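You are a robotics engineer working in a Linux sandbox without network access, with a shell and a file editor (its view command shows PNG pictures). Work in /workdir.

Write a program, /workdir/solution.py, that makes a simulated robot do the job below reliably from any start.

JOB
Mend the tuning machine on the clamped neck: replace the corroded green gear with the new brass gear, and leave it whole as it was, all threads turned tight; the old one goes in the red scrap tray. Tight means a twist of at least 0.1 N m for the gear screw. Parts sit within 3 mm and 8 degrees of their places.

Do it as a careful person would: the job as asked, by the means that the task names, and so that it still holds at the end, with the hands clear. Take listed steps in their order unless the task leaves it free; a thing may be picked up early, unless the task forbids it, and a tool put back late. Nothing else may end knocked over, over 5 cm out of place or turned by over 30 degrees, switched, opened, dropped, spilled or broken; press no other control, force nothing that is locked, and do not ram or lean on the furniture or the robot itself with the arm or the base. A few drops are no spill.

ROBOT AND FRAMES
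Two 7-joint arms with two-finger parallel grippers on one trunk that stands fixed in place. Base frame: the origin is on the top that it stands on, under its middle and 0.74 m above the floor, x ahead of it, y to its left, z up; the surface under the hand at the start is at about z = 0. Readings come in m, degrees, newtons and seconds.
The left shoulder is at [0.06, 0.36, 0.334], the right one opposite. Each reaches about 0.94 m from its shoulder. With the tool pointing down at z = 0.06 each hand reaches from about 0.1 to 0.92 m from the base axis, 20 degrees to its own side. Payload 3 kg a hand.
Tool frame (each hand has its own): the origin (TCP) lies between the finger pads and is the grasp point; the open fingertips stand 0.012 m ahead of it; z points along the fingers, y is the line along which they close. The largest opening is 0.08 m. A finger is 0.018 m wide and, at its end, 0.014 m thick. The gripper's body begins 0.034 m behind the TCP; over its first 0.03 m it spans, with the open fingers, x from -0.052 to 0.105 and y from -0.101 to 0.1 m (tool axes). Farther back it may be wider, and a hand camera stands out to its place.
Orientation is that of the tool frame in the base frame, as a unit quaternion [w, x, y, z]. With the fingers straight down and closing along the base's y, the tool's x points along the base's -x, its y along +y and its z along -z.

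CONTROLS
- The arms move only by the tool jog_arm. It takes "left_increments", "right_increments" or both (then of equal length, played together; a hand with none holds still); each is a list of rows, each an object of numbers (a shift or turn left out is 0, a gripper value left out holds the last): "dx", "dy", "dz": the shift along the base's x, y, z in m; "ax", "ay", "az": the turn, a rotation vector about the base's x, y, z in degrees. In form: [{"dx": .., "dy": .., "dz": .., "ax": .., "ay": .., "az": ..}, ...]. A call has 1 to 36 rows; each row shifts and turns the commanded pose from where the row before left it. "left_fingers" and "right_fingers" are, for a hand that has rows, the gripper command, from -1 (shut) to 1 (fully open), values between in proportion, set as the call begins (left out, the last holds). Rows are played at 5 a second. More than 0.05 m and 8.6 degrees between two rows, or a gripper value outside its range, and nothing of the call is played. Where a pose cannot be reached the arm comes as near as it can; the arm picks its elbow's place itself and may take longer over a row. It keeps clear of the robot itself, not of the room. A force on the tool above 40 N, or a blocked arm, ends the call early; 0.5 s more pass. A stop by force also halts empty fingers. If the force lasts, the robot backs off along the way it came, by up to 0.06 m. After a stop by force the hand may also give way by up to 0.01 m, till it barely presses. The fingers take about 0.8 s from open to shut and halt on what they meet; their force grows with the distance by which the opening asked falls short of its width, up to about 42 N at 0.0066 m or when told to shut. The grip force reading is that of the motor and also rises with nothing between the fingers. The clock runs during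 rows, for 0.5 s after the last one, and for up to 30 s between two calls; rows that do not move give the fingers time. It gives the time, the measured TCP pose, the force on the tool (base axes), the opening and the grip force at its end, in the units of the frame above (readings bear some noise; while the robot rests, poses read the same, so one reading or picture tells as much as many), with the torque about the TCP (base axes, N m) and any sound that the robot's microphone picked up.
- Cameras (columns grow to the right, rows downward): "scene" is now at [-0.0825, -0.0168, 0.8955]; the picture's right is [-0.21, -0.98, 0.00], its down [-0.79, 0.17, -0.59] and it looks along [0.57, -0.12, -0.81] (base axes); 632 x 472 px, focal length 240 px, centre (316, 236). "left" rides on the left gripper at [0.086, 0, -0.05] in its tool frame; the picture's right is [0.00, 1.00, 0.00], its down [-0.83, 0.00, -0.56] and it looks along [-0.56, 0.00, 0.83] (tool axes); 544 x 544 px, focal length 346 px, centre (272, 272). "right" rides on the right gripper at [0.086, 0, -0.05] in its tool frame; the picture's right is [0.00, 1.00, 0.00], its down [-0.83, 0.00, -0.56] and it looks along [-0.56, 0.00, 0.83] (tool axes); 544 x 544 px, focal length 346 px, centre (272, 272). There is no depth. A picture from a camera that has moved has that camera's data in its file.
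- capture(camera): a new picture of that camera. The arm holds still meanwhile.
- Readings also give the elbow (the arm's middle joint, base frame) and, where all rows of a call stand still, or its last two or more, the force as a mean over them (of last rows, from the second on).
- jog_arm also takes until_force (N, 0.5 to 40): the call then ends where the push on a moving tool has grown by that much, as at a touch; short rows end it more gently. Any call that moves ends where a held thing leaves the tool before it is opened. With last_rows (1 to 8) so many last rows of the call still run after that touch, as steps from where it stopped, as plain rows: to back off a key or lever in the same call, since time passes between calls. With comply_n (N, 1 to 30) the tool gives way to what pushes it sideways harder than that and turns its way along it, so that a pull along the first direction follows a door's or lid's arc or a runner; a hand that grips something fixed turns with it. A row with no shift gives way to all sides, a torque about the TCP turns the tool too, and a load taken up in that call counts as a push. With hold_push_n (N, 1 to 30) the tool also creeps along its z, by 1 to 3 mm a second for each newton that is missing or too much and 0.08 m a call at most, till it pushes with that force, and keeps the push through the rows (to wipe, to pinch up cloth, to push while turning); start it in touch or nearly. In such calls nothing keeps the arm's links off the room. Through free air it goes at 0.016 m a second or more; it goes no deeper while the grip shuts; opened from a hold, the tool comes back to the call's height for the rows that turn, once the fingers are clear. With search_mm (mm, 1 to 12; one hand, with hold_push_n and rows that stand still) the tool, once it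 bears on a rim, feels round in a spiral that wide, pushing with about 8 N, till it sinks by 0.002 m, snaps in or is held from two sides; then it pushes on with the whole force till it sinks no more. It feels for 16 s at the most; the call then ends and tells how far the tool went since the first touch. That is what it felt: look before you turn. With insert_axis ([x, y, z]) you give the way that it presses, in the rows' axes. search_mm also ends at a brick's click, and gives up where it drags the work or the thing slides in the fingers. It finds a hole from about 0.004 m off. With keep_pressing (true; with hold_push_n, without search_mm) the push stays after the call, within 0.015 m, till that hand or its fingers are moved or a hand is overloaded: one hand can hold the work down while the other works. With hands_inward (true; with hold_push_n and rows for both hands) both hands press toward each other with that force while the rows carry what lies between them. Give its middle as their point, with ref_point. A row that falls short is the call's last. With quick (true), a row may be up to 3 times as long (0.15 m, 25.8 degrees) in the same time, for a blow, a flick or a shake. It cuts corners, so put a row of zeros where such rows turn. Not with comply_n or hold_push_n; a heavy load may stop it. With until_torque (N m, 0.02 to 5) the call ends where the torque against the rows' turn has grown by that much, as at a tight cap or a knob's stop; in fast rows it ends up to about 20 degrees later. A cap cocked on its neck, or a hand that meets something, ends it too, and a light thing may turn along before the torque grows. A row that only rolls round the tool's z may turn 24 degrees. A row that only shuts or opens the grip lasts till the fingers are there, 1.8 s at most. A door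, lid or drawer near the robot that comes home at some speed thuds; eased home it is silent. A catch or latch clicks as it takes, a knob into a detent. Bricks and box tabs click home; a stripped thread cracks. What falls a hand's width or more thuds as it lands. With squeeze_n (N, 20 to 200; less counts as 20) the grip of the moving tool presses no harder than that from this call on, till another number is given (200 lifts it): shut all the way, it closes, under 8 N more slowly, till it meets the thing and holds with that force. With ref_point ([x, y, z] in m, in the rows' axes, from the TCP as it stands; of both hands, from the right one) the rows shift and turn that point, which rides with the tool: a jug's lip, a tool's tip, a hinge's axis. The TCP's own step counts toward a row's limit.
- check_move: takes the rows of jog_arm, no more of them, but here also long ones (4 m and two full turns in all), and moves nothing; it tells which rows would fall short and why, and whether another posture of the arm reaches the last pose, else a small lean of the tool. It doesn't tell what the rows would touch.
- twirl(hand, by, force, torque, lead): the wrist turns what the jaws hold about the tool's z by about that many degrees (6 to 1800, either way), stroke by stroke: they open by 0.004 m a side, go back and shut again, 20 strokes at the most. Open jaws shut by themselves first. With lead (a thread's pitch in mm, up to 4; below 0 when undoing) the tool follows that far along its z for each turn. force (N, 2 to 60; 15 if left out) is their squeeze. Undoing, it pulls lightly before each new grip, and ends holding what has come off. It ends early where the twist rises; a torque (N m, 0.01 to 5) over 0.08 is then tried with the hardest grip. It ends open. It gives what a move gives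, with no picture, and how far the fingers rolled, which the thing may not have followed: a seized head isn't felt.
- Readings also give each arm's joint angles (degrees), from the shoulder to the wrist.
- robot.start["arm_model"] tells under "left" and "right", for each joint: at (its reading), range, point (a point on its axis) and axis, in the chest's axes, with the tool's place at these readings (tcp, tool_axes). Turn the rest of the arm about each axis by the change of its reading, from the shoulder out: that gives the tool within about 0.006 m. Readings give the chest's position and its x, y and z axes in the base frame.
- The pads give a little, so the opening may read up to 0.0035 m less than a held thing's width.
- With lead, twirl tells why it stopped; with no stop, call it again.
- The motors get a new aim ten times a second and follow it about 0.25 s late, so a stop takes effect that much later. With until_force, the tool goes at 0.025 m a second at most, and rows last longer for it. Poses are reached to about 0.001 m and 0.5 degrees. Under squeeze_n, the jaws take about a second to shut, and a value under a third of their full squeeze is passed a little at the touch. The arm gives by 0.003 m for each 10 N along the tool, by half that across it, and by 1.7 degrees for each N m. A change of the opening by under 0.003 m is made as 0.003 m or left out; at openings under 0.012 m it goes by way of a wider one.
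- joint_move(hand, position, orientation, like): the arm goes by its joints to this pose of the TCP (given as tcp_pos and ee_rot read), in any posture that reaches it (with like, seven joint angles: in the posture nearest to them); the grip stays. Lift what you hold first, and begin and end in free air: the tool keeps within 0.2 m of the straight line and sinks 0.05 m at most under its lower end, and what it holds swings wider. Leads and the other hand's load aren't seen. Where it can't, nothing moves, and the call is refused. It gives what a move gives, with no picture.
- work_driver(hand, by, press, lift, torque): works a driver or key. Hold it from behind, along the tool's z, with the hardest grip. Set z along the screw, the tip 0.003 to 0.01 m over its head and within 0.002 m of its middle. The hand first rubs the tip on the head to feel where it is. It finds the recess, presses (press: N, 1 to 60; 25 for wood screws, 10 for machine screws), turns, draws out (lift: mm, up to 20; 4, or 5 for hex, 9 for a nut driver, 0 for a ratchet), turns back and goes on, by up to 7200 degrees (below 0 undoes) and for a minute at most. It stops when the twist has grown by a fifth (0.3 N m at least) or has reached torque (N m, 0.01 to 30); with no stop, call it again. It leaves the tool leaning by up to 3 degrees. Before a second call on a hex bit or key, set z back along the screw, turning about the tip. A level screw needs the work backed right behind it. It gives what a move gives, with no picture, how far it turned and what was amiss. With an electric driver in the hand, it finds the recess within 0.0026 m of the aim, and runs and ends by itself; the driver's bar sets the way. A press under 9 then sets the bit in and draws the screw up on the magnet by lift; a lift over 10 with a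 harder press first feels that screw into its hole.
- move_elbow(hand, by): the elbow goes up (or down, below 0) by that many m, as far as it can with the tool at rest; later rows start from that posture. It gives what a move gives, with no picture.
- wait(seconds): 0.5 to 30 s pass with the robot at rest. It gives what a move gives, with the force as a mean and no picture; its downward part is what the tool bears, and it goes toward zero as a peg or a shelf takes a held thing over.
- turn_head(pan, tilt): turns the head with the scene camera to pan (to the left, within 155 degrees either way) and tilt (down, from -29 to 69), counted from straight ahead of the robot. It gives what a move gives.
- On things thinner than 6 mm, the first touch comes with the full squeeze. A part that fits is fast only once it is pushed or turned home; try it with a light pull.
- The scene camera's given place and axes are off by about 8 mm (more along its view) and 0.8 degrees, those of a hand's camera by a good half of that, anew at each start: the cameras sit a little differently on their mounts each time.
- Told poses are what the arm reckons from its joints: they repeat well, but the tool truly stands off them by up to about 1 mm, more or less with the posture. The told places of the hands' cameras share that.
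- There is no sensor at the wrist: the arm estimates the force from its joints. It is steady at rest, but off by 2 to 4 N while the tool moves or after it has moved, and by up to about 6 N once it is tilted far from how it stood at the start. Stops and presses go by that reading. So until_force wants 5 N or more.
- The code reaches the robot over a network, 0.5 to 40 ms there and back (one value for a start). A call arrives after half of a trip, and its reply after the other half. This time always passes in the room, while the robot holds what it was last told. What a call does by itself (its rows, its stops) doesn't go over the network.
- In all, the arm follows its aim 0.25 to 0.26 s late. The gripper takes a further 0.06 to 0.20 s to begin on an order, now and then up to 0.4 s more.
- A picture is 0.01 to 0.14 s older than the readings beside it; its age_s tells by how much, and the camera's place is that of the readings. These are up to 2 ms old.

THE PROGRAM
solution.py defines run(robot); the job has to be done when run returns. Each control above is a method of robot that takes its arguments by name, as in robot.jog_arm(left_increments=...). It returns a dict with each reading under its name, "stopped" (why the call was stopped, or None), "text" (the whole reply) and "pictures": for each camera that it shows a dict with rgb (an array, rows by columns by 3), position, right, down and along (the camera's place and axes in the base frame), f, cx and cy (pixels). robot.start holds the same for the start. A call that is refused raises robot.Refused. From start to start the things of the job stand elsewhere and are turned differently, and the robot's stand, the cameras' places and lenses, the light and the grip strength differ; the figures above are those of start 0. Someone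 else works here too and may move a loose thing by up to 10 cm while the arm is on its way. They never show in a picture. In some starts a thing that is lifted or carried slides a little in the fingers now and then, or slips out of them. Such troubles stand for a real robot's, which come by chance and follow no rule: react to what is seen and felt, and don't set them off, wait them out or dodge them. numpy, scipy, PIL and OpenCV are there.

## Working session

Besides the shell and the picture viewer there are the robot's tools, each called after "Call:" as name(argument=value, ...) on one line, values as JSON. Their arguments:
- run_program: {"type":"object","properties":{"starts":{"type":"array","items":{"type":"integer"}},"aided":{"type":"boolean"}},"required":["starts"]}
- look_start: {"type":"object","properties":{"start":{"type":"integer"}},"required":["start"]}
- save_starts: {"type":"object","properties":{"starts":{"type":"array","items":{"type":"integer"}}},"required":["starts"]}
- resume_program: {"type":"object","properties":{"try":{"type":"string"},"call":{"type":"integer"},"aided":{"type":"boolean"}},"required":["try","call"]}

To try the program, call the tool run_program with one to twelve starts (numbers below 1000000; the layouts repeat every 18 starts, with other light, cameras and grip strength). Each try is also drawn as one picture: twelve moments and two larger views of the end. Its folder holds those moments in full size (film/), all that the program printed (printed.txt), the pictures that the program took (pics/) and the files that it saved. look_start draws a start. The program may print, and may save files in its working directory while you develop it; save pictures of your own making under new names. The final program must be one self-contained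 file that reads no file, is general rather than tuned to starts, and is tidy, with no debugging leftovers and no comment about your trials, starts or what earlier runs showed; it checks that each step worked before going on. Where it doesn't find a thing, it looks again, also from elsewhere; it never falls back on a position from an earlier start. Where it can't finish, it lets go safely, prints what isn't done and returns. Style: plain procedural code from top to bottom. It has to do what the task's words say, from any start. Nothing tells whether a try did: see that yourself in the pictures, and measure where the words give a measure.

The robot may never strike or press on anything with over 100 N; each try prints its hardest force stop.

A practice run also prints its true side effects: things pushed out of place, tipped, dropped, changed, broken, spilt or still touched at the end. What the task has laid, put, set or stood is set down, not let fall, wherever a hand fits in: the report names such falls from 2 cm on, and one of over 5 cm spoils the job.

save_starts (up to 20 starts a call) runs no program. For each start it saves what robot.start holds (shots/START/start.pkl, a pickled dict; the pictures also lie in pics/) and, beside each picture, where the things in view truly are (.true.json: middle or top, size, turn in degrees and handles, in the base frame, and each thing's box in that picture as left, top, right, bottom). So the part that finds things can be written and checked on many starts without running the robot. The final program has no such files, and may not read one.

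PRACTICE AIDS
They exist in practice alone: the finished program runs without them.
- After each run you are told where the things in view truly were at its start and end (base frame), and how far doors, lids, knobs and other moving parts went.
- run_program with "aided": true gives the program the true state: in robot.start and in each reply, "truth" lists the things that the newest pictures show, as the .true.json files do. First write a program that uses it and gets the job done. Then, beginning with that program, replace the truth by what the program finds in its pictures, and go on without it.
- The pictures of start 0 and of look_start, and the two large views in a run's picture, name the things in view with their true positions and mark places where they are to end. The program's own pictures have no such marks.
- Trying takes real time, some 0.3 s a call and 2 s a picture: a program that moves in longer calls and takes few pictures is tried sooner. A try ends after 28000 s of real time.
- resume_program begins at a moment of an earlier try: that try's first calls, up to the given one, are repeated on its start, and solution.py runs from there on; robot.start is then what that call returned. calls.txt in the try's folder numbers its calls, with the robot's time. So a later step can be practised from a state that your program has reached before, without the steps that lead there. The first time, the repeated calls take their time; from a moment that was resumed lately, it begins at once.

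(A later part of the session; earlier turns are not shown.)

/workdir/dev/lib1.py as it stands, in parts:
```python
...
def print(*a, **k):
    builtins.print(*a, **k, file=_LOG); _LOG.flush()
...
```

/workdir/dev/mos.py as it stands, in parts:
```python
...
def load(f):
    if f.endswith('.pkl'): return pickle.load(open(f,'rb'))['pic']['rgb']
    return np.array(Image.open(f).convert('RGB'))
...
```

View /workdir/pics/seq059_start174.png

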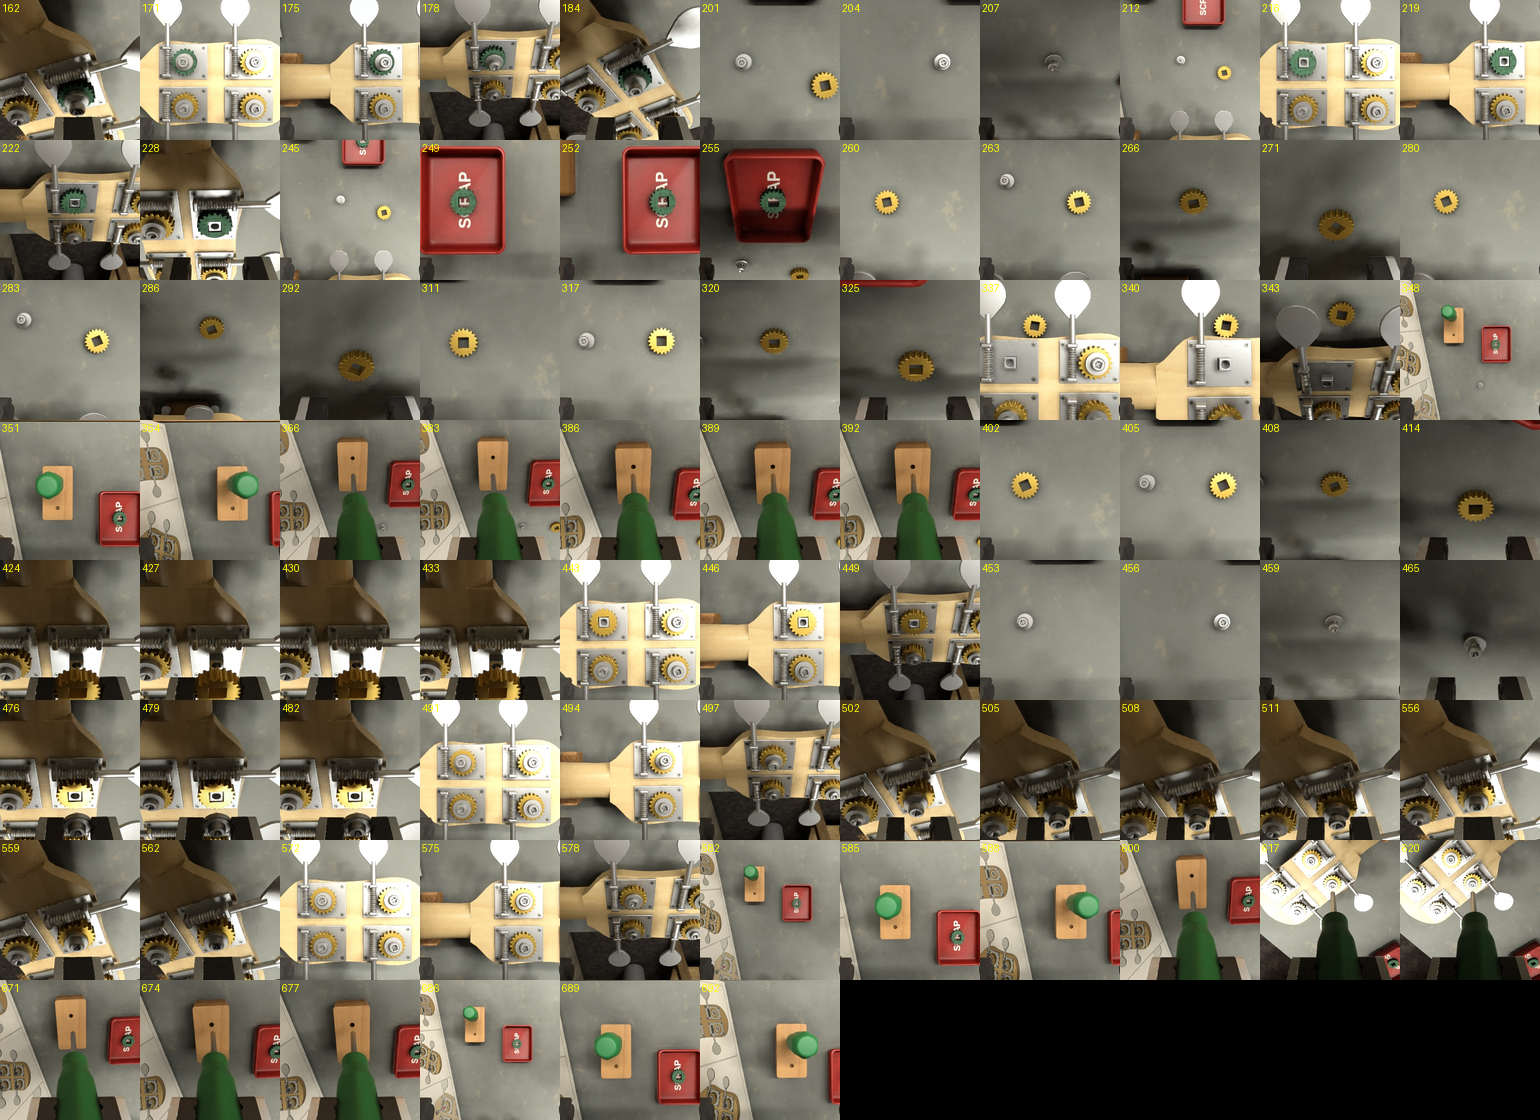

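View /workdir/pics/seq059_start170.png

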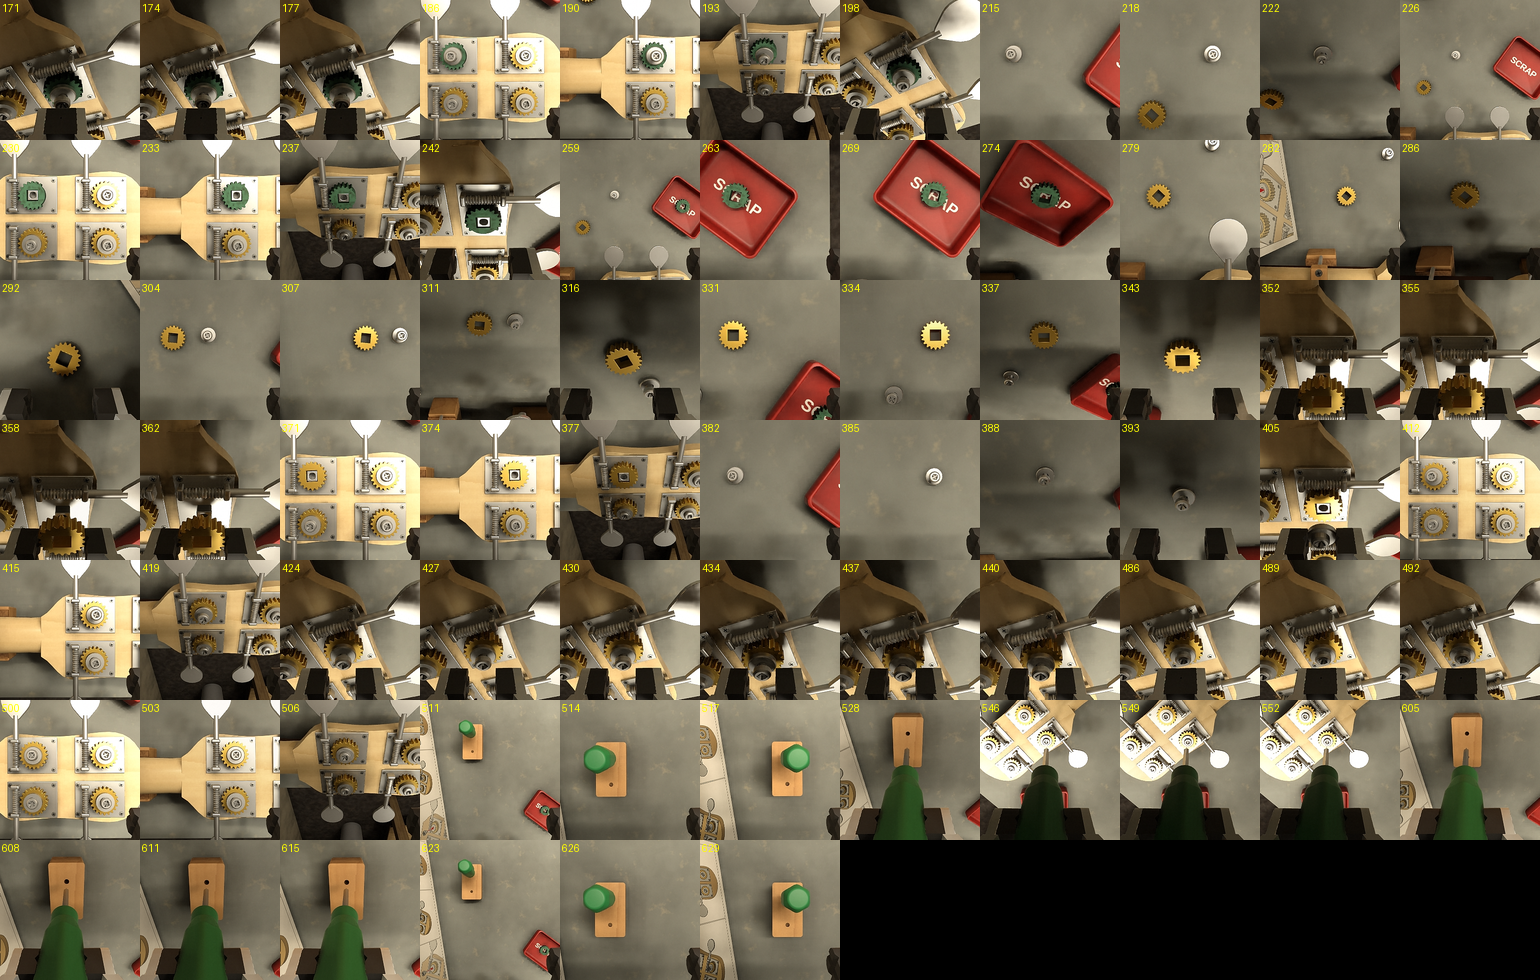

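View /workdir/pics/seq059_start178.png

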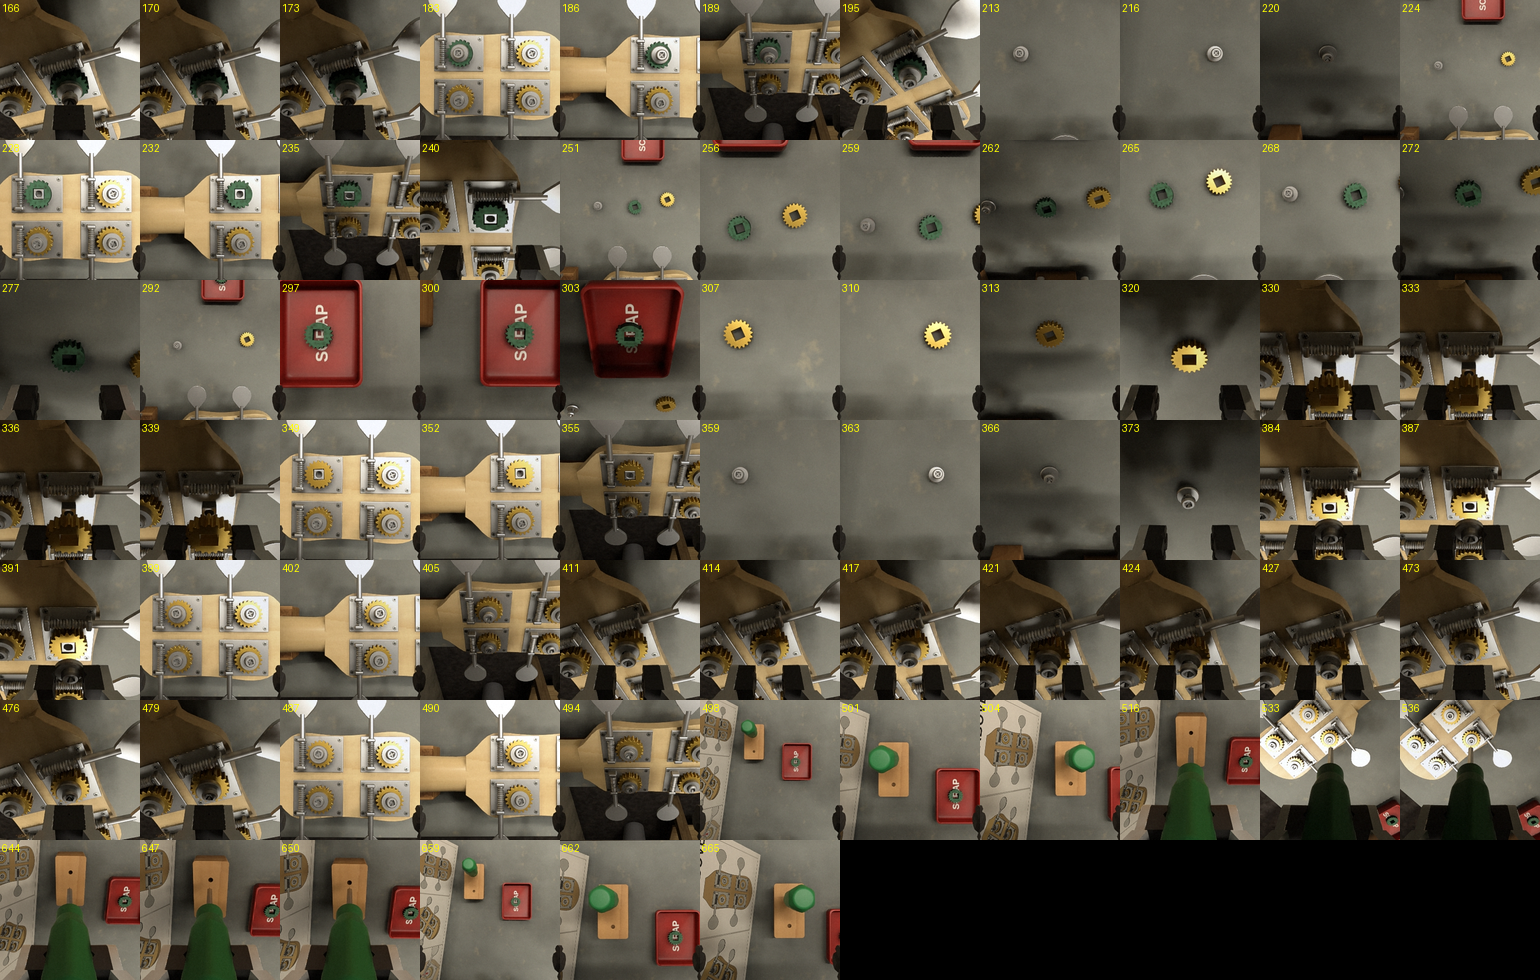

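View /workdir/pics/seq060_start192.png

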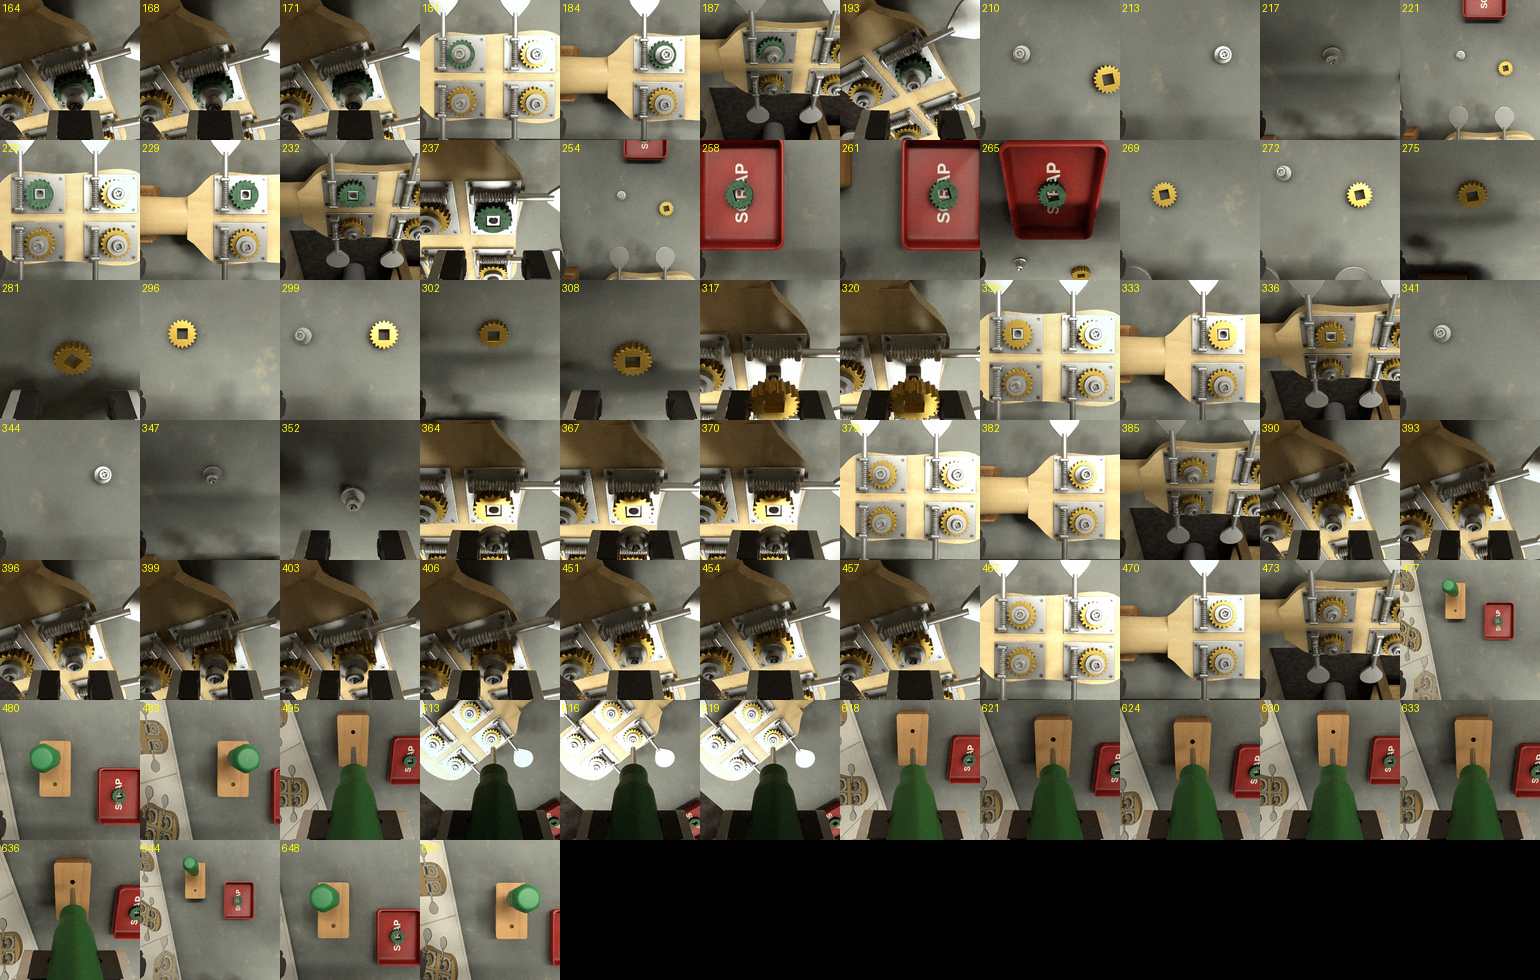

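```bash
cd /workdir && python - <<'E'
import glob,json,numpy as np
for d in sorted(glob.glob('runs/059_*')+glob.glob('runs/060_*')):
    s=int(d.split('start')[-1]); G=np.array({0:(0.629,-0.205),6:(0.579,-0.255),7:(0.629,-0.055),9:(0.629,-0.055),11:(0.629,-0.055)}.get(s%18,(0.629,-0.105)))
    calls=[l.split() for l in open(d+'/calls.txt')]
    caps=[i for i,c in enumerate(calls) if c[3]=='capture']
    fs=sorted(glob.glob(d+'/pics/*_right.json'),key=lambda f:int(f.split('/')[-1].split('_')[0]))[-len(caps):]
    out=[]
    for k,(i,f) in enumerate(zip(caps[:-1],fs)):
        between=[c[3] for c in calls[caps[k-1]:i]] if k else []
        after=[c[3] for c in calls[i+1:caps[k+1]]]
        j=json.load(open(f))
        if 'check_move' in between and j['position'][2]<0.2 and between.index('check_move')==1:
            out.append('%s:%d%s'%(f.split('/')[-1][:3],after.count('jog_arm'),'c' if 'check_move' in after else ''))
    print(s,' '.join(out))
E
```

```text
170 198:12c 242:12c 292:8c 316:11c 343:7 393:9
171 197:13c 242:12c 289:12c 317:7 362:9
172 198:13c 243:12c 290:7 340:9
173 190:12c 234:12c 280:7 324:9
174 184:12c 228:12c 271:6 292:15c 325:9 414:7 465:9
175 190:12c 234:12c 281:15c 312:7 364:9
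176 184:12c 228:12c 273:2 299:7 351:9
177 195:13c 240:12c 284:11c 310:7 362:9
178 195:13c 240:7c 277:11c 320:7 373:9
179 187:13c 232:12c 278:7 327:9
180 197:12c 243:12c 290:15c 322:7 369:8
181 187:12c 231:12c 274:7 323:9
182 191:12c 236:12c 284:7 336:9
183 199:12c 244:12c 291:13c 320:7 373:9
184 176:12c 220:12c 266:14c 296:7 346:9
185 196:12c 240:12c 286:7 337:9
186 202:12c 246:12c 293:14c 323:7 371:9
187 195:12c 239:12c 285:7 333:9
188 188:12c 233:12c 279:13c 308:7 360:9
189 189:13c 234:12c 281:12c 309:7 363:9
190 193:13c 238:13c 287:7 338:9
191 189:12c 233:12c 278:7 324:9
192 193:12c 237:12c 281:11c 308:7 352:9
193 192:12c 236:12c 283:15c 314:7 363:9
```

View /workdir/pics/seq059_start176.png

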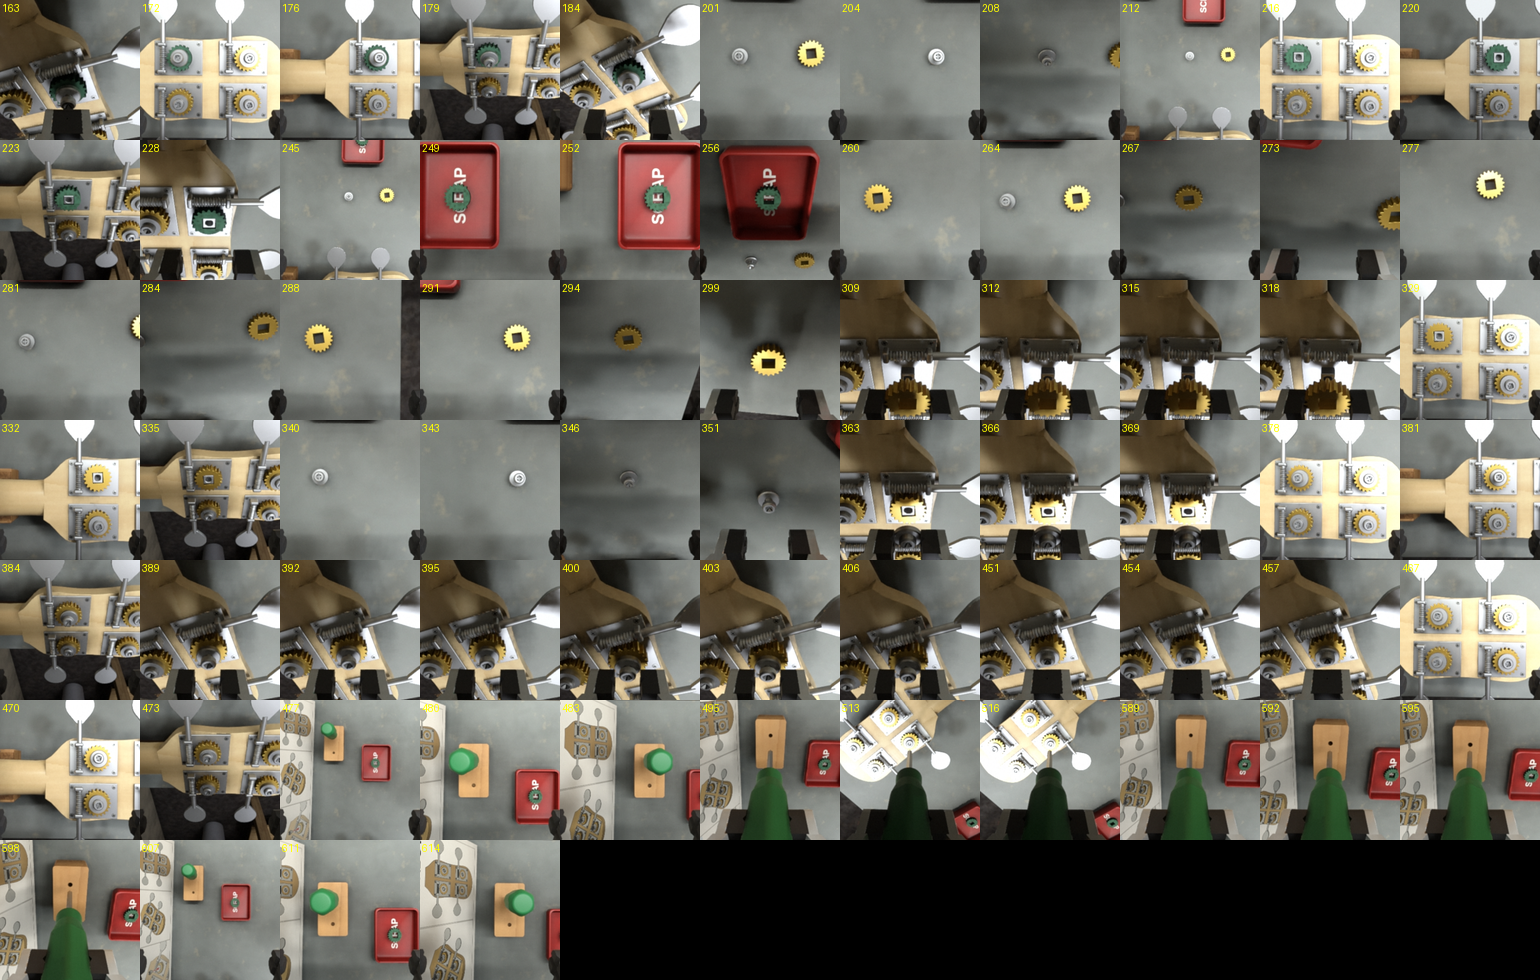

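```bash
cd /workdir && cmp solution.py dev/cand_059.py && cmp solution.py runs/060_start193/solution.py && echo same && grep -n "#" solution.py | grep -iE "trial|run [0-9]|start [0-9]|debug|earlier|todo|layout" ; cat src/d_fit.py src/e_find.py | grep -nE '#|"""' | cut -c1-150
```

```text
same
3:# -------------------------------------------------------------------- fitting parts to the pictures
4:# A shape is an array with a row for each point on the part's edges: its place, its direction,
5:# the normals of the two faces that meet there, and 1 where the edge shows only as a silhouette.
8:    """The edges of a flat face with this outline (anticlockwise round the material), facing up (1) or down (-1)."""
22:    """The lines along a cylinder's side, of which two at a time show as its silhouette."""
34:    """About the gear's middle, with the square hole along x and y."""
45:WASHER = cylinder_edges(WASHER_RADIUS - 0.0002, -0.0015, 0.0012, 48)  # about its middle; its edges are bevelled
47:BLADE = np.vstack([ring_edges(circle(0.0123, 36), -0.0575, -1),  # with the handle's collar; about where it is held
53:    """For each pixel the colour gradients' products xx, xy and yy."""
62:    """For each of many poses, how well the shape's visible edges lie on edges of the pictures (0 to about 1)."""
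81:        if np.ptp(shape[:, 2]) < WASHER_THICK:  # seen edge-on, a flat part would fit any straight line
89:    """The best pose within these shifts along and turns about the pose's own axes, and its score."""
96:    for kept in (40, 30, 24, 20, 16, 12, 12, 10, 8, 8, 1):  # the best are kept and bred with each other
106:    """Like fit_shape, first in blurred pictures and then in sharp ones."""
112:# -------------------------------------------------------------------------- measuring the headstock
115:    """The pixel at the middle of each green patch that has the size of a gear on its post."""
126:    """Numbers and pixels of the plate screws, sought as a pattern of dark dots within reach of where it is expected."""
153:    """Fit the machine's frame and the camera's mount to close views; True if they agree."""
189:    """The post's place on the table as this very view shows it, which cancels the arm's error in this posture."""
```

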